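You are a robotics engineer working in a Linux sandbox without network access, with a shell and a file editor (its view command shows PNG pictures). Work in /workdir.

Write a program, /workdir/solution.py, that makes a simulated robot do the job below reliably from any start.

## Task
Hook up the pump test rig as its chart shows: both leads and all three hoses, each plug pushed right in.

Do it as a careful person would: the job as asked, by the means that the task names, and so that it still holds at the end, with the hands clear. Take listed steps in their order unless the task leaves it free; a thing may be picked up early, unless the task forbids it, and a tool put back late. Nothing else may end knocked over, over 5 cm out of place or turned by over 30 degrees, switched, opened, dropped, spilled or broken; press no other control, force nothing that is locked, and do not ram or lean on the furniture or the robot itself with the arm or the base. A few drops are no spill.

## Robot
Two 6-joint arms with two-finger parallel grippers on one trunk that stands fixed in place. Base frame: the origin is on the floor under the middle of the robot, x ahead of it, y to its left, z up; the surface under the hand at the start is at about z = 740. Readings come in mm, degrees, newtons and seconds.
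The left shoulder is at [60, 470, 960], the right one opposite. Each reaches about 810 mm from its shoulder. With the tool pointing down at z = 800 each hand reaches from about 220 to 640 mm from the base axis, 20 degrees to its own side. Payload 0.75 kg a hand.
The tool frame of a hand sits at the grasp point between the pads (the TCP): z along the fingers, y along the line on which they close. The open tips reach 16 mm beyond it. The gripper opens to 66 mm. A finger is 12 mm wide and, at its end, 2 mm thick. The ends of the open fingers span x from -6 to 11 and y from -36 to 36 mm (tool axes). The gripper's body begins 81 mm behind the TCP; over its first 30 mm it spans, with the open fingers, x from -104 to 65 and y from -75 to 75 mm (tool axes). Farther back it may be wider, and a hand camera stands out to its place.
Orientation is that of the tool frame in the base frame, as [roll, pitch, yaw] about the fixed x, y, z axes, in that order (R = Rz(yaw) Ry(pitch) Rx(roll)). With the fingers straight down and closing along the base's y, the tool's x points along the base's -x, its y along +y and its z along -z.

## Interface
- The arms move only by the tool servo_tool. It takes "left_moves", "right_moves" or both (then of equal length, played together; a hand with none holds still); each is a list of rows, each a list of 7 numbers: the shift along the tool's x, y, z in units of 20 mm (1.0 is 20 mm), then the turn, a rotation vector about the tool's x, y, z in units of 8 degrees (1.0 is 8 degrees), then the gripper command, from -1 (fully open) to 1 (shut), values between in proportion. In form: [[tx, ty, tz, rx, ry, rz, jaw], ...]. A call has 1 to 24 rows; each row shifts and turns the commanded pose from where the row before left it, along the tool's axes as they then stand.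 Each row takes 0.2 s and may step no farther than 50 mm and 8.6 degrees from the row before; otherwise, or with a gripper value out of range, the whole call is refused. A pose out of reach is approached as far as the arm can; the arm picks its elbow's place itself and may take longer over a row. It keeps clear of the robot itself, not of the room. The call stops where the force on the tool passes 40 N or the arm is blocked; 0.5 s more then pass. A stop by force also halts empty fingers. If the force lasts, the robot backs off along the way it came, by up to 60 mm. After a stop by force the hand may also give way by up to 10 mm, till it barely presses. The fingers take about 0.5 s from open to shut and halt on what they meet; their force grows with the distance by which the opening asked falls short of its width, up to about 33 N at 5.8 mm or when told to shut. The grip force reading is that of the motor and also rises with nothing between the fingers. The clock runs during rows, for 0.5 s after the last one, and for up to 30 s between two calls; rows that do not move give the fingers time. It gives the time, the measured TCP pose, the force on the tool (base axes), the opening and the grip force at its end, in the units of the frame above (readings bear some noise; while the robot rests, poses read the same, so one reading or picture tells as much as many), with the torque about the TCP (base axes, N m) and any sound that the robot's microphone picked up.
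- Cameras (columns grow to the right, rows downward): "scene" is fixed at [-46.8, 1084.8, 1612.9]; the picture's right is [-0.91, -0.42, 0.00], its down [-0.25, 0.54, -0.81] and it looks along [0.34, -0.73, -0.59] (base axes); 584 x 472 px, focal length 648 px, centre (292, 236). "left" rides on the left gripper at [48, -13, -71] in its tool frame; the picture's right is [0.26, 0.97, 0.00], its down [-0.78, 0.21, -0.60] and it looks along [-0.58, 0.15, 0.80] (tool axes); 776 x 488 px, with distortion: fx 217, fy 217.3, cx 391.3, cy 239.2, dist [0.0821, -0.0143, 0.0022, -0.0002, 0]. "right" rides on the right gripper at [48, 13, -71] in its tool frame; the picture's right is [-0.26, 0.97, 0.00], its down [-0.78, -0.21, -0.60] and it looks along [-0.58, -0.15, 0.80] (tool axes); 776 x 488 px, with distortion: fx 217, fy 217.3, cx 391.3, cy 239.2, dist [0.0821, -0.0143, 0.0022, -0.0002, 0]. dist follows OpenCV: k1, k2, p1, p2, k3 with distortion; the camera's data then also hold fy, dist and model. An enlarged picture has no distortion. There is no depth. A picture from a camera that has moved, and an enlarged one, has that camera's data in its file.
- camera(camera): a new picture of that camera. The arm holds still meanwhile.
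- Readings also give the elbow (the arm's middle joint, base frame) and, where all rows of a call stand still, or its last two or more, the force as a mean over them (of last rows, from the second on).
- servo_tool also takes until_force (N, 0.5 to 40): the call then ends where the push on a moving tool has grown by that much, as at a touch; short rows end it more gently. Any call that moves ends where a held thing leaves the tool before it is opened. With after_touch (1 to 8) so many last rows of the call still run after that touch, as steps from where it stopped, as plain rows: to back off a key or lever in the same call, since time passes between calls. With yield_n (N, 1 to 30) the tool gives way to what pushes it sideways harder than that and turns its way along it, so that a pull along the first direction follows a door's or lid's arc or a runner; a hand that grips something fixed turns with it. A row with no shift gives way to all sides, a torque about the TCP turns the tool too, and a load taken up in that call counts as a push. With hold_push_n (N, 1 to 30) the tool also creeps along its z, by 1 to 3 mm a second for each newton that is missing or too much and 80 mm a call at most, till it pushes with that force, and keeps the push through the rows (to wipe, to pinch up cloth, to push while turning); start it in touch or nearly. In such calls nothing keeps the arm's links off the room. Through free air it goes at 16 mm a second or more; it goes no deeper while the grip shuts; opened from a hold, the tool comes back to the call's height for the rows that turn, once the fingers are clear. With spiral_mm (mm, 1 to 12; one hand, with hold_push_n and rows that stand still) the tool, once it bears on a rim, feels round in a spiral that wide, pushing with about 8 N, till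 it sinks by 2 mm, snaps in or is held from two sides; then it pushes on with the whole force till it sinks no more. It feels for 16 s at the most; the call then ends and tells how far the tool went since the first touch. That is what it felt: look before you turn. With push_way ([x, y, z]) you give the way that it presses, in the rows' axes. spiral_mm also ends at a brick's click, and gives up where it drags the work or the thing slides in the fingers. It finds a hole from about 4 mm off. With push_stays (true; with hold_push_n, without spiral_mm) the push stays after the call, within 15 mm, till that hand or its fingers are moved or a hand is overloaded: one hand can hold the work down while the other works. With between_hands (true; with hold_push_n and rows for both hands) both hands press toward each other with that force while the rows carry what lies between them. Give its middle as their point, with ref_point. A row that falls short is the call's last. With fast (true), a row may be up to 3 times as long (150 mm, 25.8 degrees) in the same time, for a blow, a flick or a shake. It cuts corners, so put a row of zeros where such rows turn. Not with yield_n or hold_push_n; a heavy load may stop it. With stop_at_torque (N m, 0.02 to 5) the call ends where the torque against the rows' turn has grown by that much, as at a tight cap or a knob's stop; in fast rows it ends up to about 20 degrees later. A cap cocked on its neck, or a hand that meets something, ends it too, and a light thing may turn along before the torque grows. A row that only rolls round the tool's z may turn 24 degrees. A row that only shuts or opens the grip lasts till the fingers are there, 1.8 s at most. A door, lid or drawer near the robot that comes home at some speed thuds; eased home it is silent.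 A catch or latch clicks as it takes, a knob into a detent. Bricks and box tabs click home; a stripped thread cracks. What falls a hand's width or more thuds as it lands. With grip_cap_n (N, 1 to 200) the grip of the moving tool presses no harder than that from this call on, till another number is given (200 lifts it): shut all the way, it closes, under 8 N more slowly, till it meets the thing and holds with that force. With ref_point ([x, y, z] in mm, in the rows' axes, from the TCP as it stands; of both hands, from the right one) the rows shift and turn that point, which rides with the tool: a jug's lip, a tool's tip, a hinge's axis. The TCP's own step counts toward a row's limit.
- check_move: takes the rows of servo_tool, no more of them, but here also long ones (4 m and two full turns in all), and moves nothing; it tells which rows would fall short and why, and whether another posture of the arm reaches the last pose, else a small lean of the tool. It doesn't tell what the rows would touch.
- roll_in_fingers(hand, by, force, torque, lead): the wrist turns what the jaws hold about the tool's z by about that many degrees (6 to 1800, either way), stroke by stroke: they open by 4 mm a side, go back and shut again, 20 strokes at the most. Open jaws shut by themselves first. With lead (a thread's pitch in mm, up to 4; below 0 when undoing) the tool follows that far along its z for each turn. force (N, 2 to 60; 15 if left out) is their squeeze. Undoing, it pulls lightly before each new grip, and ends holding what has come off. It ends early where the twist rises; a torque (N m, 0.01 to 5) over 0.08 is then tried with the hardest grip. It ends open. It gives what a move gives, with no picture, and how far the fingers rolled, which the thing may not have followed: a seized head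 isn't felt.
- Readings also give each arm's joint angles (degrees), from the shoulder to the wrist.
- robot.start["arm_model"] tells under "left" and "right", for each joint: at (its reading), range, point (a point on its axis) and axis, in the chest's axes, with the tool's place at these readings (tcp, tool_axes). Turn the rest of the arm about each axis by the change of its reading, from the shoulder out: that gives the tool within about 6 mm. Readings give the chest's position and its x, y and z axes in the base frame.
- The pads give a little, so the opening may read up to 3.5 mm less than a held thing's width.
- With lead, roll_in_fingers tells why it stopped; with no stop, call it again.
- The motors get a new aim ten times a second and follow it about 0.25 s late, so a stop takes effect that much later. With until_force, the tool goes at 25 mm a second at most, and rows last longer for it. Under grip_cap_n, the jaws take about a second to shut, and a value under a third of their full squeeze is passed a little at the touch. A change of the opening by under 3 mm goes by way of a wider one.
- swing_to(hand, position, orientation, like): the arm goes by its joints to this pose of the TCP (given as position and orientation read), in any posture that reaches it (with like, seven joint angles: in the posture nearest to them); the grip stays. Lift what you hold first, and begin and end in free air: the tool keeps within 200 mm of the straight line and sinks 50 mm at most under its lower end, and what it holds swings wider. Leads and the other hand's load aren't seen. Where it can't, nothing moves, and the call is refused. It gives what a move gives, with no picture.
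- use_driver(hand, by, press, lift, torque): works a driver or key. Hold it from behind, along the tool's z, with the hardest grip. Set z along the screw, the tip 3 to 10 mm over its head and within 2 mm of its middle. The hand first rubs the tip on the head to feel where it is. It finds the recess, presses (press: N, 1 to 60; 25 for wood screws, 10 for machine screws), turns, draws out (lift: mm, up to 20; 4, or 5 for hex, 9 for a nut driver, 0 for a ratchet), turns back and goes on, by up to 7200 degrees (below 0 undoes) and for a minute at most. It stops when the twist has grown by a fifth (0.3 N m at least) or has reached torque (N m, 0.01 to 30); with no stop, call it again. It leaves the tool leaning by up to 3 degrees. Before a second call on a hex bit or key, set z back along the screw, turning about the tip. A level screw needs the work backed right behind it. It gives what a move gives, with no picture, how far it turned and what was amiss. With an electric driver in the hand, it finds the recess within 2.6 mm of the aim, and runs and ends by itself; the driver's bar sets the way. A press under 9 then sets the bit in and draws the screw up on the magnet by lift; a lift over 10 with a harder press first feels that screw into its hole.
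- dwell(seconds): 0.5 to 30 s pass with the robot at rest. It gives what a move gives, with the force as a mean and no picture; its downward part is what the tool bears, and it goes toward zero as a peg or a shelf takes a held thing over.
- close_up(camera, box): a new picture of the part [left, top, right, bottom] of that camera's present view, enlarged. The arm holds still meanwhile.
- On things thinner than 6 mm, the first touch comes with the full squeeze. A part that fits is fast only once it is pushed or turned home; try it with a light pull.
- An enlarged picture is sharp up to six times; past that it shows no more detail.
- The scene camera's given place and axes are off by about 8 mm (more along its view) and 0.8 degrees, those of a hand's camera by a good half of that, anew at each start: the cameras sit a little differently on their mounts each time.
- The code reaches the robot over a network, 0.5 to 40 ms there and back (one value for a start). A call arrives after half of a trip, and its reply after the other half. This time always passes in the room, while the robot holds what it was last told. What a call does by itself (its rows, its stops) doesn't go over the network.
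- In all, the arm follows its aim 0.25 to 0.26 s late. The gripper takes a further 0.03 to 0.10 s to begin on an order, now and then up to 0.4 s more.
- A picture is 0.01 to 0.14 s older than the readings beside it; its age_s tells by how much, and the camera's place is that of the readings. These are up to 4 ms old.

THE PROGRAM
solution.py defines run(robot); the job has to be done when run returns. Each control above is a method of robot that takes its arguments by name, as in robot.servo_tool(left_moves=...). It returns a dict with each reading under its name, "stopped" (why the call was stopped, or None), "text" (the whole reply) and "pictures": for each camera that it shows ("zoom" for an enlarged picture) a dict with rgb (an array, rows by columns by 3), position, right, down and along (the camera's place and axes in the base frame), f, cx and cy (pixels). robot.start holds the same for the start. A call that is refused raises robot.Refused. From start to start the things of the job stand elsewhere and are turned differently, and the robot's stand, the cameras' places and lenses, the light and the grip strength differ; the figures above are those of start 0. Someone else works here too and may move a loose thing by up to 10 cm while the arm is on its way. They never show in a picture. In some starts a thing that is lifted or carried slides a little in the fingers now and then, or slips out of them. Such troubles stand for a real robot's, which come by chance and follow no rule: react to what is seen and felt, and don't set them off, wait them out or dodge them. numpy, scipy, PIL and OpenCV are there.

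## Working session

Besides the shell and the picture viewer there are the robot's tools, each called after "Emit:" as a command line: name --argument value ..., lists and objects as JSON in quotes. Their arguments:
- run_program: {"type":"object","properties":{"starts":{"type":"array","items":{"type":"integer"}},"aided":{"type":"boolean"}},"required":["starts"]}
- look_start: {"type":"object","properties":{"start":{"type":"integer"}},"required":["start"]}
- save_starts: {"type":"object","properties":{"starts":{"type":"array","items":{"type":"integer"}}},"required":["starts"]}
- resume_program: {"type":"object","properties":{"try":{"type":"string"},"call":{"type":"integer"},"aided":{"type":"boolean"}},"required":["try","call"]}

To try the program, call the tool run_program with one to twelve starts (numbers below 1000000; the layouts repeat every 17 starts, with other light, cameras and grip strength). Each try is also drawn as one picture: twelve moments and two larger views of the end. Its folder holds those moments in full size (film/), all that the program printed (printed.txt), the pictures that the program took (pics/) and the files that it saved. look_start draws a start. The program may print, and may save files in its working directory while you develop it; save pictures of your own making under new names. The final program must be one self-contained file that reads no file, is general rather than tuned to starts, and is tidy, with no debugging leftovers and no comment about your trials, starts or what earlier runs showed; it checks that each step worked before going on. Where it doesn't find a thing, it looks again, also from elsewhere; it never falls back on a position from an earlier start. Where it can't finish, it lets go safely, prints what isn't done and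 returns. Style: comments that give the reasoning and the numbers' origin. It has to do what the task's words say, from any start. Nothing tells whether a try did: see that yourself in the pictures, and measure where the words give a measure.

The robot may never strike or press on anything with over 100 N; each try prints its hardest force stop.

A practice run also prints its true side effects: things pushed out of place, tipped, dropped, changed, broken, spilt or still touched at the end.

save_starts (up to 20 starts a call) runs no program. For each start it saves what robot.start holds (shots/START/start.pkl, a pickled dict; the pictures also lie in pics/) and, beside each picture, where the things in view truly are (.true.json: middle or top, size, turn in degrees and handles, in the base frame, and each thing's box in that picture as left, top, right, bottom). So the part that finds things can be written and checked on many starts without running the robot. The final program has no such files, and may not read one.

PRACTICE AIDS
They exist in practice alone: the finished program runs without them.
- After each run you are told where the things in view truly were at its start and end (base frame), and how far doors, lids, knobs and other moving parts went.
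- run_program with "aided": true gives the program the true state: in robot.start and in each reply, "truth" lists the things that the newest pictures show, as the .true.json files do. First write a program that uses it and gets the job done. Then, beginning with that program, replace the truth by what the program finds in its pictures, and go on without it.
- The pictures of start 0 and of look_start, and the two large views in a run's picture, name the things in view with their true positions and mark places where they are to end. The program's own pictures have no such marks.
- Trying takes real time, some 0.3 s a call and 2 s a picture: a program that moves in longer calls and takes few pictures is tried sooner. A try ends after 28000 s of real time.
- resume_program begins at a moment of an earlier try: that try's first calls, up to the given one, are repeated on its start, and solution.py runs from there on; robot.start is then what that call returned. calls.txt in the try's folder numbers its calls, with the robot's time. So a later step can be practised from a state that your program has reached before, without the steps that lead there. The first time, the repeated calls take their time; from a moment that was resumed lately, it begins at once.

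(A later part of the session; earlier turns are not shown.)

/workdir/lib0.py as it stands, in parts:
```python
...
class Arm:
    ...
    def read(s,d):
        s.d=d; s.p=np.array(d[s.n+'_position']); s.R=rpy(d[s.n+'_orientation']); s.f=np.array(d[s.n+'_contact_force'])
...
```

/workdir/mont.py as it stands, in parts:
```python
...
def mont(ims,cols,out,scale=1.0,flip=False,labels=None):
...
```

```bash
cd /workdir && cat solution.py && cat dev.py mont.py geo.py
```

```text
import itertools

import cv2
import numpy as np
from scipy.spatial.transform import Rotation

# ------------------------------------------------------------------------------- geometry

def rot(vector):
    """Rotation matrix of a rotation vector in degrees."""
    return cv2.Rodrigues(np.radians(np.asarray(vector, float)))[0]


def rotvec(matrix):
    return Rotation.from_matrix(matrix).as_rotvec(degrees=True)


def rx(angle):
    return rot([angle, 0, 0])


def ry(angle):
    return rot([0, angle, 0])


def rz(angle):
    return rot([0, 0, angle])


def frame(axes=np.eye(3), origin=(0, 0, 0)):
    pose = np.eye(4)
    pose[:3, :3], pose[:3, 3] = axes, origin
    return pose


def shift(x=0.0, y=0.0, z=0.0):
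    return frame(origin=(x, y, z))


def nudge(six):
    """The pose of a shift (mm) followed by a rotation vector (degrees)."""
    return frame(rot(six[3:]), six[:3])


def six_of(pose):
    return np.r_[pose[:3, 3], rotvec(pose[:3, :3])]


def inv(pose):
    return frame(pose[:3, :3].T, -pose[:3, :3].T @ pose[:3, 3])


def apply(pose, points):
    return np.asarray(points, float) @ pose[:3, :3].T + pose[:3, 3]


def unit(vectors):
    return vectors / (np.linalg.norm(vectors, axis=-1, keepdims=True) + 1e-12)


def heading(pose):
    return np.degrees(np.arctan2(pose[1, 0], pose[0, 0]))


def slopes(function, x, step=0.01):
    """A function's value at x and its Jacobian there."""
    value = function(x)
    return value, np.stack([(function(x + e) - value) / step for e in np.eye(len(x)) * step], -1)


class View:
    """One picture with its lens. 'given' is the camera's pose as the robot reads it."""

    def __init__(self, picture):
        self.rgb = picture["rgb"].astype(np.float32)
        self.grey = self.rgb.mean(2)
        self.size = np.array(self.grey.shape[::-1])
        self.focal = np.array([picture["f"], picture.get("fy", picture["f"])])
        self.centre = np.array([picture["cx"], picture["cy"]])
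        self.dist = np.array(picture.get("dist", np.zeros(5)), float)
        axes = np.stack([picture["right"], picture["down"], picture["along"]], 1)
        self.given = frame(Rotation.from_matrix(axes).as_matrix(), picture["position"])

    def pixels(self, points):
        """Where points, given in the camera's axes, appear."""
        depth = np.maximum(points[..., 2], 1.0)
        x, y = points[..., 0] / depth, points[..., 1] / depth
        r2 = np.minimum(x * x + y * y, 5.0)  # the lens polynomial folds back beyond this
        k1, k2, p1, p2, k3 = self.dist
        gain = 1 + r2 * (k1 + r2 * (k2 + r2 * k3))
        return self.centre + self.focal * np.stack(
            [x * gain + 2 * p1 * x * y + p2 * (r2 + 2 * x * x),
             y * gain + 2 * p2 * x * y + p1 * (r2 + 2 * y * y)], -1)

    def rays(self, pixels):
        """Unit directions, in the camera's axes, along which pixels look."""
        pixels = np.asarray(pixels, float)
        rays = np.ones(pixels.shape[:-1] + (3,))
        rays[..., :2] = (pixels - self.centre) / self.focal
        for _ in range(15):
            rays[..., :2] += 0.8 * (pixels - self.pixels(rays)) / self.focal
        return unit(rays)

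    def shows(self, pixels, margin=2):
        return np.all((pixels > margin) & (pixels < self.size - 1 - margin), axis=-1)


def sample(image, pixels):
    """Interpolated image values at pixel positions of any shape."""
    grid = np.asarray(pixels, np.float32).reshape(len(pixels), -1, 2)
    values = cv2.remap(image, grid, None, cv2.INTER_LINEAR, borderMode=cv2.BORDER_REPLICATE)
    return values.reshape(np.shape(pixels)[:-1] + image.shape[2:])


def hull_of(pixels):
    return cv2.convexHull(pixels.astype(np.float32), returnPoints=False)[:, 0]


def outside_by(polygon_points, pixels):
    """How far pixels lie outside the convex hull of other pixels (below 0: inside)."""
    corners = polygon_points[hull_of(polygon_points)]
    normals = unit(np.roll(corners, -1, 0) - corners)[:, ::-1] * [1, -1]
    return (pixels @ normals.T - (corners * normals).sum(1)).max(-1)


def outline(view, pose, solid, count):
    """Points evenly spread round a convex solid's silhouette, with their outward normals."""
    pixels = view.pixels(apply(pose, solid))
    first = hull_of(pixels)
    second = np.roll(first, -1)
    sides = pixels[second] - pixels[first]
    lengths = np.linalg.norm(sides, axis=1)
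    ends = np.cumsum(lengths)
    at = (np.arange(count) + 0.5) / count * ends[-1]
    side = np.searchsorted(ends, at)
    share = (1 - (ends[side] - at) / lengths[side])[:, None]
    points = solid[first[side]] * (1 - share) + solid[second[side]] * share
    return points, unit(sides[side])[:, ::-1] * [1, -1]


def find_edges(image, pixels, normals, reach, signed=True):
    """For each point, the offset along its normal to where the image falls most, and the fall."""
    offsets = np.linspace(-1.25 * reach, 1.25 * reach, 41)
    across = np.linspace(-1, 1, 3) * max(1.0, reach / 6)
    spots = (pixels[:, None, None] + offsets[:, None, None] * normals[:, None, None]
             + across[:, None] * (normals[:, ::-1] * [1, -1])[:, None, None])
    profile = sample(image, spots).mean(2)
    gap = int(np.clip(round(1.0 / (offsets[1] - offsets[0])), 2, 6))
    fall = profile[:, :-2 * gap] - profile[:, 2 * gap:]
    fall = np.maximum(fall, 0) if signed else np.abs(fall)
    offsets = offsets[gap:-gap]
    # The square root lets a fair edge near the expected place beat a strong one far from it.
    best = (np.sqrt(fall) * np.exp(-0.7 * (offsets / reach) ** 2)).argmax(1)
    near = np.abs(np.arange(len(offsets)) - best[:, None]) <= gap + 1
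    peak = (fall * near).max(1)
    weight = np.maximum(fall - 0.6 * peak[:, None], 0) * near + 1e-9
    return (weight * offsets).sum(1) / weight.sum(1), peak


def fit_pose(view, image, expected, spread, marks, reaches, start=None, contrast=8.0, signed=True):
    """Moves a model till its edges lie on the picture's.

    expected is the model's likely pose in the camera's axes and spread its uncertainty along
    and about the model's own axes; marks(pose) gives the visible edge points and normals.
    The search narrows through the given reaches (px). Returns the pose, and the share of the
    points that have a clear edge where the model puts them.
    """
    x = np.zeros(6) if start is None else six_of(inv(expected) @ start)
    stiffness = np.diag(1 / np.square(spread, dtype=float))
    support = 0.0
    for reach in reaches:
        points, normals = marks(expected @ nudge(x))
        pixels = view.pixels(apply(expected @ nudge(x), points))
        seen = view.shows(pixels)
        if seen.sum() < 8:
            return expected @ nudge(x), 0.0
        points, normals, pixels = points[seen], normals[seen], pixels[seen]
        offset, fall = find_edges(image, pixels, normals, reach, signed)
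        clear = np.minimum(fall / contrast, 1) ** 2
        _, jacobian = slopes(
            lambda y: (view.pixels(apply(expected @ nudge(y), points)) * normals).sum(1), x)
        move = np.zeros(6)
        for scale in reach * np.array([0.7, 0.5, 0.35, 0.3, 0.3]):
            # Neighbouring points err together, so all of them count as twenty measurements.
            weight = clear / (1 + ((offset - jacobian @ move) / scale) ** 2) ** 2
            weighted = jacobian.T * weight * 20 / len(points) / scale ** 2
            move = np.linalg.solve(weighted @ jacobian + stiffness,
                                   weighted @ offset - stiffness @ x)
        x = x + move
        support = np.mean(clear * (np.abs(offset - jacobian @ move) < 0.4 * reach))
    return expected @ nudge(x), support


def best_matches(view, image, poses, marks, reach, contrast=8.0, keep=1):
    """Slides the outline of each pose over the picture; returns the poses that fit best."""
    blur = max(1.0, reach / 20)
    smooth = cv2.GaussianBlur(image, (0, 0), blur)
    gradient = np.dstack(np.gradient(smooth)[::-1]) * 2.5 * blur / contrast
    steps = np.arange(-reach, reach + 1, max(1.0, blur))
    slides = np.stack(np.meshgrid(steps, steps), -1).reshape(-1, 2)
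    found = []
    for pose in poses:
        points, normals = marks(pose)
        if len(points) < 8:
            continue
        points = apply(pose, points)
        local = sample(gradient, view.pixels(points)[:, None] + slides)
        fall = -(local * normals[:, None]).sum(2)
        size = np.linalg.norm(local, axis=2)
        # Edges count by how well they line up, not by strength, so clutter can't outvote.
        score = (np.maximum(fall, 0) ** 3 / (size ** 3 + 0.5)).mean(0)
        middle = points.mean(0)
        ray = view.rays(view.pixels(middle) + slides[score.argmax()])
        found.append((score.max(), shift(*(ray * np.linalg.norm(middle) - middle)) @ pose))
    return [pose for _, pose in sorted(found, key=lambda item: -item[0])[:keep]]
# ------------------------------------------------------------------------------------ arm

# Half the dead band that friction leaves between a joint's command and its angle (degrees;
# waist, shoulder, elbow, forearm roll, wrist pitch, hand roll), a little under its usual size.
DEAD_BAND = np.array([0.27, 0.55, 0.33, 0.15, 0.12, 0.15])
OPEN = 66.0


class Arm:
    """Kinematics and motion of one arm. Poses here are as the motors read them."""

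    def __init__(self, robot, name):
        self.robot, self.name = robot, name
        self.side = 1 if name == "left" else -1
        model = robot.start["arm_model"][name]
        shoulder, elbow, wrist = np.array(model["point"])[[1, 3, 5]]
        self.shoulder = shoulder + robot.start["chest position"]
        self.links = np.linalg.norm([elbow - shoulder, wrist - elbow, model["tcp"] - wrist], axis=1)
        self.take(robot.start)
        self.aim = self.read.copy()
        self.slack = np.zeros(6)  # where each joint's command stands in its dead band
        self.opening = OPEN

    def take(self, reply):
        angles = reply[self.name + "_orientation"]
        self.read = frame(Rotation.from_euler("xyz", angles, degrees=True).as_matrix(),
                          reply[self.name + "_position"])
        self.force = np.array(reply[self.name + "_contact_force"])
        self.width = reply[self.name + "_grip_width"]
        self.reply = reply

    def joints(self, pose):
        """Waist, upper arm from the vertical, elbow, and the wrist's three angles."""
        upper, fore, hand = self.links
        wrist = pose[:3, 3] - hand * pose[:3, 2] - self.shoulder
        span = np.linalg.norm(wrist)
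        line = np.arctan2(np.hypot(wrist[0], wrist[1]), wrist[2])
        above = np.arccos(np.clip((upper**2 + span**2 - fore**2) / (2 * upper * span), -1, 1))
        below = np.arccos(np.clip((fore**2 + span**2 - upper**2) / (2 * fore * span), -1, 1))
        big = np.degrees([np.arctan2(wrist[1], wrist[0]), line - above, above + below])
        rest = (rz(big[0]) @ ry(big[1] + big[2])).T @ pose[:3, :3]
        return np.r_[big, np.degrees([np.arctan2(rest[1, 2], rest[0, 2]),
                                      np.arccos(np.clip(rest[2, 2], -1, 1)),
                                      np.arctan2(rest[2, 1], -rest[2, 0])])]

    def pose_at(self, q):
        upper = rz(q[0]) @ ry(q[1])
        fore = upper @ ry(q[2])
        hand = fore @ rz(q[3]) @ ry(q[4]) @ rz(q[5])
        return frame(hand, self.shoulder + self.links @ [upper[:, 2], fore[:, 2], hand[:, 2]])

    def send(self, aims, **options):
        """Plays a list of commanded poses; returns why it was stopped, or None."""
        jaw = float(np.clip(1 - 2 * self.opening / OPEN, -1, 1))
        for first in range(0, len(aims), 24):
            rows = []
            for aim in aims[first:first + 24]:
                row = six_of(inv(self.aim) @ aim) / [20, 20, 20, 8, 8, 8]
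                rows.append([float(value) for value in row] + [jaw])
                self.aim = aim
            self.take(self.robot.servo_tool(**{self.name + "_moves": rows}, **options))
            if self.reply["stopped"] or "hold_push_n" in options:
                # The robot has put its command back at the hand.
                self.aim, self.slack = self.read.copy(), np.zeros(6)
                return self.reply["stopped"]
        return None

    def travel(self, waypoints, step=25.0, **options):
        """Straight lines through the waypoints, with every joint led across its dead band."""
        before = self.joints(self.read)
        sag = inv(self.pose_at(before + self.slack)) @ self.aim
        aims, start, slack, moved = [], self.read, self.slack, np.zeros(6)
        for goal in waypoints:
            moved = self.joints(goal) - before
            for pose in between(start, goal, step):
                q = self.joints(pose)
                slack = np.clip(slack + 10 * (q - before), -DEAD_BAND, DEAD_BAND)
                aims.append(self.pose_at(q + slack) @ sag)
                before = q
            start = goal
        stopped = self.send(aims, **options)
        if not stopped:
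            # A joint that hardly had to move may have stuck; then its slack took up the step.
            stuck = np.where(np.abs(moved) < 0.6, before - self.joints(self.read), 0)
            self.slack = np.clip(slack + stuck, -DEAD_BAND, DEAD_BAND)
        return stopped

    def grip(self, opening):
        self.opening = opening
        self.send([self.aim] * 3)


def between(start, goal, step):
    """Poses from start to goal, at most step mm and a fifth as many degrees apart."""
    way = goal[:3, 3] - start[:3, 3]
    turn = rotvec(start[:3, :3].T @ goal[:3, :3])
    count = int(max(np.linalg.norm(way) / step, np.linalg.norm(turn) / min(6.0, step / 5))) + 1
    return [frame(start[:3, :3] @ rot(turn * k / count), start[:3, 3] + way * k / count)
            for k in range(1, count + 1)]


def hand_pose(position, pitch, yaw=0.0):
    """The tool pointing down, leaning its fingers forward by pitch, and turned by yaw."""
    return frame(rz(yaw) @ ry(180 - pitch), position)
import sys,pickle
def run(robot):
    np.set_printoptions(precision=1, suppress=True, linewidth=200)
    out=sys.stdout; sys.stdout=open('log.txt','w')
    L=Arm(robot,'left');R=Arm(robot,'right')
    log=[]
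    def pic(a,zoom=None,tag=None):
        d=robot.camera(camera=a.name) if zoom is None else robot.close_up(camera=a.name,box=[int(z) for z in zoom])
        p=list(d['pictures'].values())[0]
        log.append(dict(hand=a.name,read={k:v for k,v in a.reply.items() if k not in('pictures','text')},pic=p,truth=d.get('truth'),tag=tag))
        return p,d.get('truth')
    def go(a,T,n=3):
        es=[]
        for k in range(n):
            s=a.travel([T]); es.append(a.read[:3,3]-T[:3,3])
            if s: print(s)
        print(a.name,T[:3,3],*es,rotvec(a.read[:3,:3]@T[:3,:3].T))
    plugs=[t for t in robot.start['truth'] if 'plug' in t['name']]
    ym=np.mean([t['centre'][1] for t in plugs])
    for a,o in ((R,L),(L,R)):
        go(o,hand_pose([330,480*o.side,1000],0),1)
        go(a,hand_pose([420,a.side*150,1050],50),1)
        for w in (66,43,20):
            a.grip(w); pic(a,[230,140,550,340],'finger')
        pic(a,None,'fingerwide')
        a.grip(66)
        for dy in (60,260):
            go(a,hand_pose([390,a.side*dy,890],22))
            p,tr=pic(a,None,'wide'); v=View(p)
            for t in tr:
                if 'plug' in t['name']:
                    u=v.pixels(apply(inv(v.given),t['centre']))
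                    if v.shows(u,40) and u[1]<200:
                        u=np.clip(u,[96,61],[679,426]); pic(a,[u[0]-95,u[1]-60,u[0]+95,u[1]+60],('plug',t))
            for cx in (130,300,470,640): pic(a,[cx-110,120,cx+110,280],'rig')
        rng=np.random.default_rng(0); T=hand_pose([400,a.side*100,870],30); go(a,T)
        for k in range(8):
            T=shift(*rng.normal(0,2.5,3))@T; go(a,T)
        for y,x,z,pitch,yaw in [(20,400,850,35,0),(150,420,830,30,20),(300,420,830,12,-20),(400,400,850,10,0),(250,330,980,15,0),(60,330,960,15,0)]:
            go(a,hand_pose([x,a.side*y,z],pitch,yaw*a.side),1); pic(a,None,'wide2')
    pickle.dump(log,open('log.pkl','wb'))
    sys.stdout=out
import numpy as np, cv2, pickle, glob, itertools, sys
from scipy.spatial.transform import Rotation
from mont import mont
np.set_printoptions(precision=2, suppress=True, linewidth=200)
def pose_of(read,h): return frame(Rotation.from_euler('xyz',read[h+'_orientation'],degrees=True).as_matrix(),read[h+'_position'])
def draw(view,pose,pts,im=None,col=(0,255,255),gamma=0.7,r=1):
    if im is None: im=(255*(view.rgb[...,::-1]/255.)**gamma).astype(np.uint8).copy()
    for u in view.pixels(apply(pose,pts)):
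        if abs(u).max()<3000: cv2.circle(im,(int(u[0]*16),int(u[1]*16)),int(16*r),col,-1,cv2.LINE_AA,4)
    return im
def gn(f,x,it=15,step=0.02):
    x=np.array(x,float); lam=1e-3; r=f(x)
    for _ in range(it):
        r,J=slopes(f,x,step); H=J.T@J
        for _ in range(8):
            d=-np.linalg.solve(H+lam*np.diag(np.diag(H)+1e-6),J.T@r); r2=f(x+d)
            if r2@r2<r@r: x=x+d; lam/=4; break
            lam*=5
    return x
def rob(r,s): return np.sign(r)*s*np.sqrt(np.log1p((r/s)**2))
import cv2,numpy as np,sys
def mont(ims,cols,out,scale=1.0,flip=False,labels=None):
    ims=[cv2.imread(i) if isinstance(i,str) else i for i in ims]
    h=max(i.shape[0] for i in ims);w=max(i.shape[1] for i in ims)
    o=[]
    for k,i in enumerate(ims):
        if flip: i=i[::-1,::-1]
        c=np.zeros((h,w,3),np.uint8);c[:i.shape[0],:i.shape[1]]=i
        c=cv2.resize(c,None,fx=scale,fy=scale,interpolation=cv2.INTER_AREA)
        if labels: cv2.putText(c,str(labels[k]),(4,16),0,0.5,(0,0,0),3);cv2.putText(c,str(labels[k]),(4,16),0,0.5,(0,255,255),1)
        o.append(c)
    while len(o)%cols: o.append(np.zeros_like(o[0]))
    cv2.imwrite(out,np.vstack([np.hstack(o[k:k+cols]) for k in range(0,len(o),cols)]))
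if __name__=='__main__':
    mont(sys.argv[3:],int(sys.argv[1]),'tmp/m.png',float(sys.argv[2]),labels=[s.split('/')[-1][:-4] for s in sys.argv[3:]])
import numpy as np, cv2, pickle
from scipy.spatial.transform import Rotation as Rot
from mont import mont
np.set_printoptions(precision=2, suppress=True, linewidth=200)
def rpy(o): return Rot.from_euler('xyz', o, degrees=True).as_matrix()
class Cam:
    def __init__(s,pic):
        s.rgb=pic['rgb']; s.p=np.array(pic['position'],float)
        M=np.stack([pic['right'],pic['down'],pic['along']],1); u,_,vt=np.linalg.svd(M); s.R=u@vt
        s.f=np.array([pic['f'],pic.get('fy',pic['f'])]); s.c=np.array([pic['cx'],pic['cy']]); s.k=np.array(pic.get('dist',[0]*5),float)
    def pix(s,q):
        z=np.maximum(q[...,2],1e-3);x=q[...,0]/z;y=q[...,1]/z;r2=np.minimum(x*x+y*y,5.0);k=s.k
        g=1+k[0]*r2+k[1]*r2*r2
        return np.stack([x*g+2*k[2]*x*y+k[3]*(r2+2*x*x),y*g+k[2]*(r2+2*y*y)+2*k[3]*x*y],-1)*s.f+s.c
    def proj(s,P): return s.pix((np.asarray(P,float)-s.p)@s.R)
    def dirs(s,uv):
        d=(np.asarray(uv,float)-s.c)/s.f; x=d.copy()
        for _ in range(15):
            q=np.concatenate([x,np.ones(x.shape[:-1]+(1,))],-1); x=x+0.8*(d-(s.pix(q)-s.c)/s.f)
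        return np.concatenate([x,np.ones(x.shape[:-1]+(1,))],-1)
    def ray(s,uv):
        d=s.dirs(uv)@s.R.T; return d/np.linalg.norm(d,axis=-1,keepdims=True)
    def rect(s,o,u,v,w,h):
        j,i=np.meshgrid(np.arange(w),np.arange(h)); P=np.array(o)+j[...,None]*np.array(u)+i[...,None]*np.array(v)
        m=s.proj(P).astype(np.float32); return cv2.remap(s.rgb,m[...,0],m[...,1],cv2.INTER_CUBIC)
def blobs(rgb):
    g=cv2.cvtColor(rgb,cv2.COLOR_RGB2GRAY).astype(np.float32); out=[]
    for t in (35,50,70,95,125,160):
        n,lab,st,ce=cv2.connectedComponentsWithStats((g<t).astype(np.uint8),connectivity=4)
        for k in range(1,n):
            x,y,w,h,a=st[k]
            if not 4<=a<=3000 or a<0.45*w*h: continue
            yy,xx=np.nonzero(lab[y:y+h,x:x+w]==k); C=np.cov(xx,yy,bias=True)+np.eye(2)/12
            ev,V=np.linalg.eigh(C); ax=2*np.sqrt(ev)
            if ax[1]>3*ax[0] or abs(a/(np.pi*ax[0]*ax[1])-1)>0.15: continue
            th=np.linspace(0,2*np.pi,24,endpoint=False); e=(V*ax)@np.stack([np.cos(th),np.sin(th)])
            ring=np.stack([cv2.remap(g,(ce[k][0]+e[0]*r)[None].astype(np.float32),(ce[k][1]+e[1]*r)[None].astype(np.float32),cv2.INTER_LINEAR)[0] for r in (1.8,2.2)])
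            core=g[y:y+h,x:x+w][yy,xx].min(); con=np.percentile(ring,5)-core
            if con>45 and np.std(ring)<0.2*con: out.append((*ce[k],ax[1],ax[0],con))
    res=[]
    for b in sorted(out,key=lambda b:-b[4]):
        if all(np.hypot(b[0]-r[0],b[1]-r[1])>3 for r in res): res.append(b)
    return np.array(res).reshape(-1,5)
```

```bash
cd /workdir && cat fm.py pm.py ba1.py ba2.py; ls runs/006_start1 runs/006_start1/pics | head -70
```

```text
exec(open('dev.py').read()); exec(open('src/a_geometry.py').read())
log=pickle.load(open('runs/005_start0/log.pkl','rb'))
ZB=-10
def finger(s,side,w):
    xa,xb,yb,t,yi,xb2=s
    P=np.array([[6,0,16],[-6,0,16],[6,t,16],[-6,t,16],[xa,yi,ZB],[xb2,yi,ZB],[xa,yb,ZB],[xb,yb,ZB]],float); P[:,1]=side*(P[:,1]+w/2); return P
def marks_for(v,s,w):
    def m(T):
        P=[];N=[]
        for side in(1,-1):
            p,n=outline(v,T,finger(s,side,w),120); k=p[:,2]>ZB+1; P.append(p[k]);N.append(n[k])
        return np.vstack(P),np.vstack(N)
    return m
s=np.array([-6,16,13,2,0,16.])
items=[]
for i in (1,5,9,3,7,11):
    l=log[i]; v=View(l['pic']); h=l['hand']; items.append([v,h,l['read'][h+'_grip_width'],inv(v.given)@pose_of(l['read'],h)])
T={}
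man={'left':[[(177,96),(179,156),(577,192),(552,237)]],}
for rnd in range(4):
    obs=[];ims=[]
    for v,h,w,T0 in items:
        F=-v.grey; m=marks_for(v,s,w)
        if h not in T:
            st=best_matches(v,F,[shift(0,0,d)@T0 for d in(-12,-8,-4,0,4,8,12)],m,70)[0]
            T[h],sup=fit_pose(v,F,T0,[6,6,6,.5,.5,.5],m,[20,12,8,5],st); print(h,sup)
        p,n=m(T[h]); u=v.pixels(apply(T[h],p)); k=v.shows(u); off,fall=find_edges(F,u,n,[20,10,5,4][rnd]); k&=fall>6
        obs.append(((u+n*off[:,None])[k],np.sign(p[k,1]))); im=draw(v,T[h],p)
        for q in obs[-1][0]: cv2.circle(im,tuple(q.round().astype(int)),1,(0,0,255),-1)
        ims.append(im)
    T0s={h:t for _,h,_,t in items}
    def f(x):
        out=[x[6:9]/6,x[9:12]/.4,x[12:15]/6,x[15:18]/.4]
        for (v,h,w,T0),(e,sd) in zip(items,obs):
            Tt=T0s[h]@nudge(x[6:12] if h=='left' else x[12:18])
            for side in(1,-1): out.append(rob(outside_by(v.pixels(apply(Tt,finger(x[:6],side,w))),e[sd==side]),[5,3,1,1][rnd])/2)
        return np.concatenate(out)
    x=gn(f,np.r_[s,six_of(inv(T0s['left'])@T['left']),six_of(inv(T0s['right'])@T['right'])]); s=x[:6]
    T={'left':T0s['left']@nudge(x[6:12]),'right':T0s['right']@nudge(x[12:18])}
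    print(x,np.median(abs(f(x)))*2,inv(T['left'])[:3,3],inv(T['right'])[:3,3])
mont(ims,3,'tmp/m.png',0.75)
cr=[]
for (v,h,w,T0) in items[:3]+items[3:4]:
    p,n=marks_for(v,s,w)(T[h])
    for side in(-1,1):
        u=v.pixels(apply(T[h],[0,side*w/2,12])); x0,y0=(u-50).astype(int)
        im=cv2.resize((255*(v.rgb[y0:y0+100,x0:x0+100,::-1]/255)**0.6).astype(np.uint8),None,fx=4,fy=4,interpolation=cv2.INTER_CUBIC)
        for q in v.pixels(apply(T[h],p)): cv2.circle(im,tuple(((q-[x0,y0]+0.5)*4-0.5).round().astype(int)),1,(0,0,255),-1)
        cr.append(im)
mont(cr,4,'tmp/m.png')
exec(open('dev.py').read()); exec(open('src/a_geometry.py').read())
log,fr=pickle.load(open('runs/004_start0/log.pkl','rb'))
def body(w,r,L,fr_,ch,chl):
    out=[]
    a=np.radians(np.linspace(0,90,7))
    for x,ins in [(0,ch),(-chl,0)]+[(-L+fr_-fr_*np.sin(t),fr_*(1-np.cos(t))) for t in np.radians([0,30,60,90])]:
        s=1-ins/(w/2)
        for sy in(1,-1):
            for sz in (1,-1): out.append(np.stack([np.full(7,x),s*sy*(w/2-r+r*np.cos(a)),s*sz*(w/2-r+r*np.sin(a))],1))
    return np.vstack(out)
res={}
for name,idx,P,yaw,w,wt in [('hose',[1,3,5,7,9],[465,-24,748.5],-9,17,[.5,.5,-1]),('lead',[11,13,15,17,19],[411,403,748],-38,16,[1,-.5,-.5])]:
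    vs=[View(log[i]['pic']) for i in idx]; Fs=[v.rgb@np.float32(wt) for v in vs]; s=np.array([5,30,1.5,1,1.]); Ts=[];E=[]
    def mk(v):
        def m(T):
            p,n=outline(v,T,body(w,*s),150); u=v.pixels(apply(T,p))
            th=np.linspace(0,6.28,12); boot=np.vstack([np.stack([np.full(12,x),5.5*np.cos(th),5.5*np.sin(th)],1) for x in(-30,-45)])
            k=outside_by(v.pixels(apply(T,boot)),u)>0; return p[k],n[k]
        return m
    for v,F in zip(vs,Fs):
        T0=inv(v.given)@frame(rz(yaw-(5 if name=='lead' else 0)),P); E.append(T0)
        st=best_matches(v,F,[frame(T0[:3,:3],T0[:3,3]*k) for k in(.8,.85,.9,.95,1,1.05,1.1)],mk(v),130)[0]
        T,sup=fit_pose(v,F,T0,[20,20,20,4,4,4],mk(v),[25,15,10,6],st); Ts.append(T)
    for rnd in range(3):
        obs=[]
        for v,F,T in zip(vs,Fs,Ts):
            p,n=mk(v)(T); u=v.pixels(apply(T,p)); off,fall=find_edges(F,u,n,[8,5,4][rnd]); obs.append((u+n*off[:,None])[fall>8])
        def f(x):
            B=body(w,*x[:5]); out=[(x[:5]-[5,30,1.5,1,1])/2]
            for k,v in enumerate(vs):
                T=E[k]@nudge(x[5+6*k:11+6*k]); out+=[rob(outside_by(v.pixels(apply(T,B)),obs[k]),0.7),x[8+6*k:11+6*k]/3]
            return np.concatenate(out)
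        x=gn(f,np.r_[s,np.ravel([six_of(inv(e)@T) for e,T in zip(E,Ts)])],8); s=x[:5]; Ts=[E[k]@nudge(x[5+6*k:11+6*k]) for k in range(5)]
        print(name,s,np.median(abs(f(x))))
    print(x[5:].reshape(-1,6))
    ims=[]
    for v,T in list(zip(vs,Ts))[2:]:
        d=inv(T)[:3,3]; u=unit(np.array([0,-d[2],d[1]])); j,i=np.meshgrid(np.arange(650),np.arange(260))
        im=sample(v.rgb,v.pixels(apply(T,np.array([-47,0,0])+u*13+j[...,None]*np.array([.1,0,0])-i[...,None]*u/10))).astype(np.uint8)
        for xx in range(-45,20,5): cv2.line(im,((xx+47)*10,130-(8 if xx%10 else 16)),((xx+47)*10,130),(0,0,255),1)
        for yy in (-5,-4,-3,-2,2,3,4,5):
            for xx in (-45,-40,-35,5,10): cv2.circle(im,((xx+47)*10,130+yy*10),1,(0,255,255),-1)
        im2=draw(v,T,mk(v)(T)[0],gamma=1,col=(255,0,0)); q=v.pixels(apply(T,[-15,0,0]))
        ims.append(np.hstack([im[...,::-1],cv2.resize(cv2.getRectSubPix(im2,(400,400),(float(q[0]),float(q[1]))),(260,260),interpolation=cv2.INTER_AREA)]))
    res[name]=ims
mont([i for pair in zip(res['hose'],res['lead']) for i in pair],2,'tmp/m2.png')
from geo import *
import itertools,sys
S0=np.array([250,187,93,0,-60,-120,-205,-280,-372,-439.])
TR=np.array(list(itertools.combinations(range(10),3)))
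def match(c,b,S,tol=2.5,prior=None):
    r=c.ray(b[:,:2]); idx=[k for k in np.argsort(-r[:,1]/np.maximum(r[:,0],1e-3)) if r[k,0]>0.15 and r[k,2]<-0.05]
    best=[]
    for i,j,k in itertools.combinations(idx,3):
        n=np.cross(r[i],r[k]);n/=np.linalg.norm(n)
        if abs(n@r[j])>0.008 or abs(n[1])>0.3: continue
        a,bb=np.linalg.lstsq(np.stack([r[i],r[k]],1),r[j],rcond=None)[0]
        s=S[TR]; t=(s[:,1]-s[:,0])/(s[:,2]-s[:,0])
        P1=(a/(1-t))[:,None]*r[i];P3=(bb/t)[:,None]*r[k]; L=np.linalg.norm(P1-P3,axis=1)
        u=(P1-P3)/L[:,None]; P1=P1*((s[:,0]-s[:,2])/L)[:,None]; o=P1-u*s[:,:1]
        foot=o-u*(o*u).sum(1)[:,None]; dist=np.linalg.norm(foot,axis=1)
        ang=np.degrees(np.arccos(u[:,1])); h=foot[:,2]+c.p[2]-790
        cost=(ang/6)**2+(h/(8+0.06*dist))**2
        if prior is not None: cost+=(((o+c.p)[:,:2]-prior)**2).sum(1)/30**2
        for m in np.where(cost<12)[0]:
            uv=c.proj(c.p+o[m]+S[:,None]*u[m]); d=np.linalg.norm(uv[:,None]-b[None,:,:2],axis=2)
            ids=np.where(d.min(1)<tol)[0]
            best.append((cost[m]+(d.min(1)[ids]**2).sum()/tol**2*2-6*len(ids),ids,d.argmin(1)[ids],c.p+o[m]))
    return min(best,key=lambda t:t[0]) if best else None
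if __name__=='__main__':
  data=[]
  for st in (0,1,3,10):
    log=pickle.load(open(f'runs/003_start{st}/log.pkl','rb')); cs=[Cam(l['pic']) for l in log]; bs=[blobs(c.rgb) for c in cs]
    ms=[match(c,b,S0) for c,b in zip(cs,bs)]
    o=np.median([m[3] for m in ms if m and len(m[1])>=4],0); print(st,o)
    for i,(c,b) in enumerate(zip(cs,bs)):
        m=match(c,b,S0,4,o[:2])
        if m: data.append((st,i,log[i]['hand'],c,b[m[2],:2],m[1],o[0],o[1]))
  pickle.dump(data,open('tmp/ba1.pkl','wb'))
  print(len(data))
from geo import *
from scipy.optimize import least_squares
data=pickle.load(open('tmp/ba1.pkl','rb'))
S0=np.array([250,187,93,0,-60,-120,-205,-280,-372,-439.])
sts=[0,1,3,10]
D=[d for d in data if len(d[5])>=4]
def one(g,d,v):
    S=np.r_[g[:3],0,g[3:9]]; k=sts.index(d[0]); o=np.r_[g[10+3*k:12+3*k],g[9]]; yaw=np.radians(g[12+3*k])
    c=d[3]; R=cv2.Rodrigues(np.radians(v[3:]))[0]@c.R
    P=o+S[d[5]][:,None]*np.array([-np.sin(yaw),np.cos(yaw),0])
    return np.r_[((c.pix((P-c.p-v[:3])@R)-d[4])/0.2).ravel(),v[:3]/5,v[3:]/4]
g=np.r_[np.delete(S0,3),790,np.ravel([[[d[6],d[7],0] for d in D if d[0]==s][0] for s in sts])]
V=np.zeros((len(D),6)); W=np.ones(len(D))
for it in range(25):
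    n=len(g)+V.size; H=np.zeros((n,n)); b=np.zeros(n); cs=[]
    for k,d in enumerate(D):
        r=one(g,d,V[k]); x=np.r_[g,V[k]]; J=np.stack([(one((x+e)[:len(g)],d,(x+e)[len(g):])-r)/1e-3 for e in np.eye(len(x))*1e-3],1)
        cs.append(r@r); w=1 if it<5 else 1/(1+(r@r/25)**2)
        ii=np.r_[np.arange(len(g)),len(g)+6*k+np.arange(6)]; H[np.ix_(ii,ii)]+=w*J.T@J; b[ii]+=w*J.T@r
    dx=-np.linalg.solve(H+1e-6*np.eye(n),b); g=g+dx[:len(g)]; V=V+dx[len(g):].reshape(-1,6)
print(g[:10]);print(g[10:].reshape(-1,3))
for k,d in enumerate(D):
    if k%2==0: print(d[0],d[1],d[2],len(d[5]),V[k].round(1),round(cs[k],1),np.abs(one(g,d,V[k])[:-6]*0.2).max().round(2))
runs/006_start1:
calls.txt
film
film.png
log.pkl
log.txt
pics
printed.txt
solution.py

runs/006_start1/pics:
000_left.json
000_left.png
000_right.json
000_right.png
000_scene.json
000_scene.png
005_zoom.json
005_zoom.png
007_zoom.json
007_zoom.png
009_zoom.json
009_zoom.png
010_right.json
010_right.png
016_right.json
016_right.png
017_zoom.json
017_zoom.png
018_zoom.json
018_zoom.png
019_zoom.json
019_zoom.png
020_zoom.json
020_zoom.png
021_zoom.json
021_zoom.png
022_zoom.json
022_zoom.png
023_zoom.json
023_zoom.png
024_zoom.json
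024_zoom.png
025_zoom.json
025_zoom.png
026_zoom.json
026_zoom.png
031_right.json
031_right.png
032_zoom.json
032_zoom.png
033_zoom.json
033_zoom.png
034_zoom.json
034_zoom.png
035_zoom.json
035_zoom.png
036_zoom.json
036_zoom.png
037_zoom.json
037_zoom.png
070_right.json
070_right.png
073_right.json
073_right.png
075_right.json
075_right.png
077_right.json
077_right.png
080_right.json
```

View /workdir/start0/pics/000_scene.png

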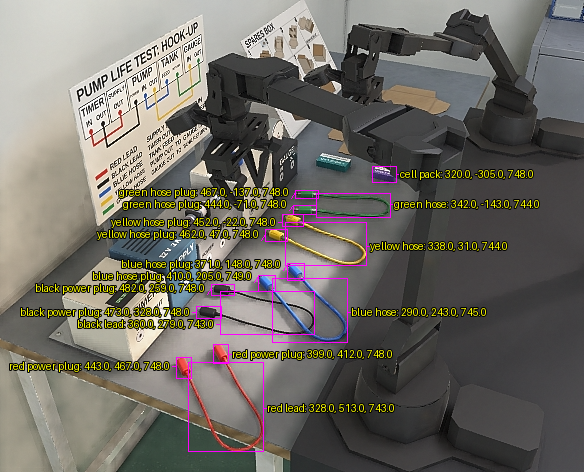

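```bash
cd /workdir && cat > t1.py <<'E'
exec(open('dev.py').read()); exec(open('src/a_geometry.py').read())
for s in (1,3,8):
    log=pickle.load(open(f'runs/006_start{s}/log.pkl','rb'))
    print(s,[(i,l['hand'][0],l['tag'] if isinstance(l['tag'],str) else 'P') for i,l in enumerate(log)])
log=pickle.load(open(f'runs/006_start1/log.pkl','rb'))
ims=[l['pic']['rgb'][...,::-1] for l in log if l['tag'] in('wide','wide2','fingerwide')]
mont(ims[:9],3,'tmp/m.png',0.75,flip=True)
ims=[]
for s in (1,3,8):
    log=pickle.load(open(f'runs/006_start{s}/log.pkl','rb'))
    ims+=[l['pic']['rgb'][...,::-1] for l in log if l['tag']=='finger']
mont(ims,6,'tmp/m2.png',0.4,flip=True)
E
OMP_NUM_THREADS=1 python3 t1.py; cat runs/006_start1/log.txt | head -50
```

```text
1 [(0, 'r', 'finger'), (1, 'r', 'finger'), (2, 'r', 'finger'), (3, 'r', 'fingerwide'), (4, 'r', 'wide'), (5, 'r', 'P'), (6, 'r', 'P'), (7, 'r', 'P'), (8, 'r', 'P'), (9, 'r', 'P'), (10, 'r', 'P'), (11, 'r', 'rig'), (12, 'r', 'rig'), (13, 'r', 'rig'), (14, 'r', 'rig'), (15, 'r', 'wide'), (16, 'r', 'P'), (17, 'r', 'P'), (18, 'r', 'rig'), (19, 'r', 'rig'), (20, 'r', 'rig'), (21, 'r', 'rig'), (22, 'r', 'wide2'), (23, 'r', 'wide2'), (24, 'r', 'wide2'), (25, 'r', 'wide2'), (26, 'r', 'wide2'), (27, 'r', 'wide2'), (28, 'l', 'finger'), (29, 'l', 'finger'), (30, 'l', 'finger'), (31, 'l', 'fingerwide'), (32, 'l', 'wide'), (33, 'l', 'P'), (34, 'l', 'P'), (35, 'l', 'P'), (36, 'l', 'P'), (37, 'l', 'P'), (38, 'l', 'rig'), (39, 'l', 'rig'), (40, 'l', 'rig'), (41, 'l', 'rig'), (42, 'l', 'wide'), (43, 'l', 'P'), (44, 'l', 'P'), (45, 'l', 'P'), (46, 'l', 'P'), (47, 'l', 'P'), (48, 'l', 'rig'), (49, 'l', 'rig'), (50, 'l', 'rig'), (51, 'l', 'rig'), (52, 'l', 'wide2'), (53, 'l', 'wide2'), (54, 'l', 'wide2'), (55, 'l', 'wide2'), (56, 'l', 'wide2'),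 (57, 'l', 'wide2')]
3 [(0, 'r', 'finger'), (1, 'r', 'finger'), (2, 'r', 'finger'), (3, 'r', 'fingerwide'), (4, 'r', 'wide'), (5, 'r', 'P'), (6, 'r', 'P'), (7, 'r', 'P'), (8, 'r', 'P'), (9, 'r', 'P'), (10, 'r', 'rig'), (11, 'r', 'rig'), (12, 'r', 'rig'), (13, 'r', 'rig'), (14, 'r', 'wide'), (15, 'r', 'P'), (16, 'r', 'rig'), (17, 'r', 'rig'), (18, 'r', 'rig'), (19, 'r', 'rig'), (20, 'r', 'wide2'), (21, 'r', 'wide2'), (22, 'r', 'wide2'), (23, 'r', 'wide2'), (24, 'r', 'wide2'), (25, 'r', 'wide2'), (26, 'l', 'finger'), (27, 'l', 'finger'), (28, 'l', 'finger'), (29, 'l', 'fingerwide'), (30, 'l', 'wide'), (31, 'l', 'P'), (32, 'l', 'P'), (33, 'l', 'P'), (34, 'l', 'P'), (35, 'l', 'P'), (36, 'l', 'P'), (37, 'l', 'rig'), (38, 'l', 'rig'), (39, 'l', 'rig'), (40, 'l', 'rig'), (41, 'l', 'wide'), (42, 'l', 'P'), (43, 'l', 'P'), (44, 'l', 'P'), (45, 'l', 'rig'), (46, 'l', 'rig'), (47, 'l', 'rig'), (48, 'l', 'rig'), (49, 'l', 'wide2'), (50, 'l', 'wide2'), (51, 'l', 'wide2'), (52, 'l', 'wide2'), (53, 'l', 'wide2'), (54, 'l', 'wide2')]
8 [(0, 'r', 'finger'), (1, 'r', 'finger'), (2, 'r', 'finger'), (3, 'r', 'fingerwide'), (4, 'r', 'wide'), (5, 'r', 'P'), (6, 'r', 'P'), (7, 'r', 'P'), (8, 'r', 'P'), (9, 'r', 'P'), (10, 'r', 'P'), (11, 'r', 'rig'), (12, 'r', 'rig'), (13, 'r', 'rig'), (14, 'r', 'rig'), (15, 'r', 'wide'), (16, 'r', 'P'), (17, 'r', 'P'), (18, 'r', 'P'), (19, 'r', 'P'), (20, 'r', 'rig'), (21, 'r', 'rig'), (22, 'r', 'rig'), (23, 'r', 'rig'), (24, 'r', 'wide2'), (25, 'r', 'wide2'), (26, 'r', 'wide2'), (27, 'r', 'wide2'), (28, 'r', 'wide2'), (29, 'r', 'wide2'), (30, 'l', 'finger'), (31, 'l', 'finger'), (32, 'l', 'finger'), (33, 'l', 'fingerwide'), (34, 'l', 'wide'), (35, 'l', 'P'), (36, 'l', 'P'), (37, 'l', 'P'), (38, 'l', 'P'), (39, 'l', 'P'), (40, 'l', 'P'), (41, 'l', 'rig'), (42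, 'l', 'rig'), (43, 'l', 'rig'), (44, 'l', 'rig'), (45, 'l', 'wide'), (46, 'l', 'P'), (47, 'l', 'P'), (48, 'l', 'P'), (49, 'l', 'P'), (50, 'l', 'rig'), (51, 'l', 'rig'), (52, 'l', 'rig'), (53, 'l', 'rig'), (54, 'l', 'wide2'), (55, 'l', 'wide2'), (56, 'l', 'wide2'), (57, 'l', 'wide2'), (58, 'l', 'wide2'), (59, 'l', 'wide2')]
left [ 330.  480. 1000.] [-1.  -1.5 -1.6] [-0.7  0.1  0.3]
right [ 420. -150. 1050.] [-1.3 -0.2 -1.6] [ 0.4  0.4 -0.2]
right [390. -60. 890.] [-1.2 -0.2  0. ] [0.6 0.9 0. ] [1.1 0.  0.2] [0.1 0.  0. ]
right [ 390. -260.  890.] [ 1.1  2.7 -0.1] [-0.4 -0.7  0.7] [ 0.9 -0.5  1. ] [ 0.  -0.2  0.1]
right [ 400. -100.  870.] [-2.9 -0.5  0.5] [ 1.1 -0.2 -0.9] [ 1.   1.4 -0.9] [ 0.3  0.1 -0.3]
right [ 400.3 -100.3  871.6] [-0.2  1.1 -1.6] [-0.3 -2.8 -2.4] [ 2.  -0.3  2. ] [ 0.5 -0.2 -0.2]
right [ 400.6 -101.7  872.5] [-0.4  0.9  0.4] [-0.5  0.9  0.5] [ 0.2 -0.7  0.7] [-0.1 -0.1  0.1]
right [403.8 -99.3 870.7] [-0.6 -0.5  1.5] [ 0.5 -0.4  0.8] [1.2 0.9 0.2] [ 0.3 -0.1 -0.1]
right [ 400.7 -100.9  870.8] [ 1.2 -0.1 -2.8] [ 0.5 -0.1  0.8] [-0.5  1.1  1.5] [ 0.3 -0.4 -0.1]
right [ 394.9 -101.4  867.7] [-0.7  0.6 -0.5] [-1.6  0.8 -1.1] [-0.9 -0.8  0.2] [-0.3 -0.1 -0.1]
right [ 393.  -102.8  866.9] [0.5 0.8 0.6] [-0.3 -0.2  0.4] [0.2 0.2 0.3] [ 0.1 -0.1  0.5]
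right [ 394.1 -100.2  866.6] [-0.1 -2.8  0.3] [-0.6 -0.2  0.2] [-0.2 -0.  -0.3] [-0.2  0.  -0.3]
right [ 397.5 -101.8  867.5] [-0.1  0.2 -1.7] [-0.2  0.  -1.7] [-0.2 -0.2 -0.4] [-0.3  0.2  0.4]
right [400. -20. 850.] [-0.8 -0.5  2.2] [-0.2 -0.2 -0. ]
right [ 420. -150.  830.] [ 2.7  0.9 -1.5] [ 0.4 -0.2 -0.4]
right [ 420. -300.  830.] [-1.5  2.7  1.4] [ 0.7  0.1 -0.1]
right [ 400. -400.  850.] [-1.  -1.4 -0.5] [0.5 0.1 0.5]
right [ 330. -250.  980.] [-1.6 -3.4  0.9] [-0.8  0.1 -0. ]
right [330. -60. 960.] [ 1.4 -0.1 -0.9] [-0.8 -0.2 -0.1]
right [ 330. -480. 1000.] [-1.5  2.3 -4.5] [ 1.7  0.3 -0.4]
left [ 420.  150. 1050.] [-1.8 -0.1 -2.2] [1.2 0.5 0.1]
left [390.  60. 890.] [ 0.8  2.3 -0.7] [ 1.   0.7 -1.6] [ 0.1  0.  -1.6] [0.1 0.2 0.2]
left [390. 260. 890.] [-1.1 -1.9  2.8] [-0.7 -0.4 -1.3] [ 0.5  2.  -1.1] [ 0.1 -0.1  0.1]
left [400. 100. 870.] [-0.8  1.3 -0.9] [ 0.3 -1.7  0.6] [ 0.9 -2.7  1. ] [-0.4 -0.1 -0.1]
left [400.3  99.7 871.6] [ 0.3  0.5 -1.4] [-0.3  0.  -1.9] [-0.5  1.1 -1.2] [ 0.3  0.1 -0.2]
left [400.6  98.3 872.5] [ 0.2  1.2 -0. ] [0.7 0.3 1.3] [ 0.  -1.3  0.7] [-0.5  0.1  0.1]
left [403.8 100.7 870.7] [-0.7 -1.6  1.5] [-0.2  0.7 -0.7] [0.3 0.7 0.3] [0.3 0.1 0.2]
left [400.7  99.1 870.8] [ 1.3 -0.4 -1.4] [-0.3  1.2 -0.2] [ 0.4 -0.4  1.7] [-0.   0.   0.2]
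left [394.9  98.6 867.7] [ 1.3 -2.   1.2] [-0.1  0.2  0.6] [-1.   0.7  0.5] [0.1 0.  0.1]
left [393.   97.2 866.9] [ 0.4 -0.1  1. ] [ 1.3 -1.1  0.8] [-0.3  0.2 -1.6] [-0.  0.  0.]
left [394.1  99.8 866.6] [-3.  -1.7 -2. ] [-0.2  2.2 -1.7] [1.1 0.6 0.6] [-0.1  0.  -0.1]
left [397.5  98.2 867.5] [-0.5 -0.2  3.3] [-0.1 -1.  -0.1] [ 1.1 -0.4 -0.1] [-0.1 -0.1 -0.2]
left [400.  20. 850.] [ 0.6  1.8 -3.2] [0.6 0.1 0. ]
left [420. 150. 830.] [ 0.7 -0.9  0.9] [-0.3 -0.3 -0.2]
left [420. 300. 830.] [-0.7 -3.2  1.7] [-0.6  0.5  0.4]
left [400. 400. 850.] [-0.4  0.4  1.1] [-0.2  0.1 -0.4]
left [330. 250. 980.] [-0.4  3.2 -0.3] [ 0.7 -0.2  0.1]
left [330.  60. 960.] [ 1.5 -1.2 -2. ] [ 0.8 -0.3  0.4]
```

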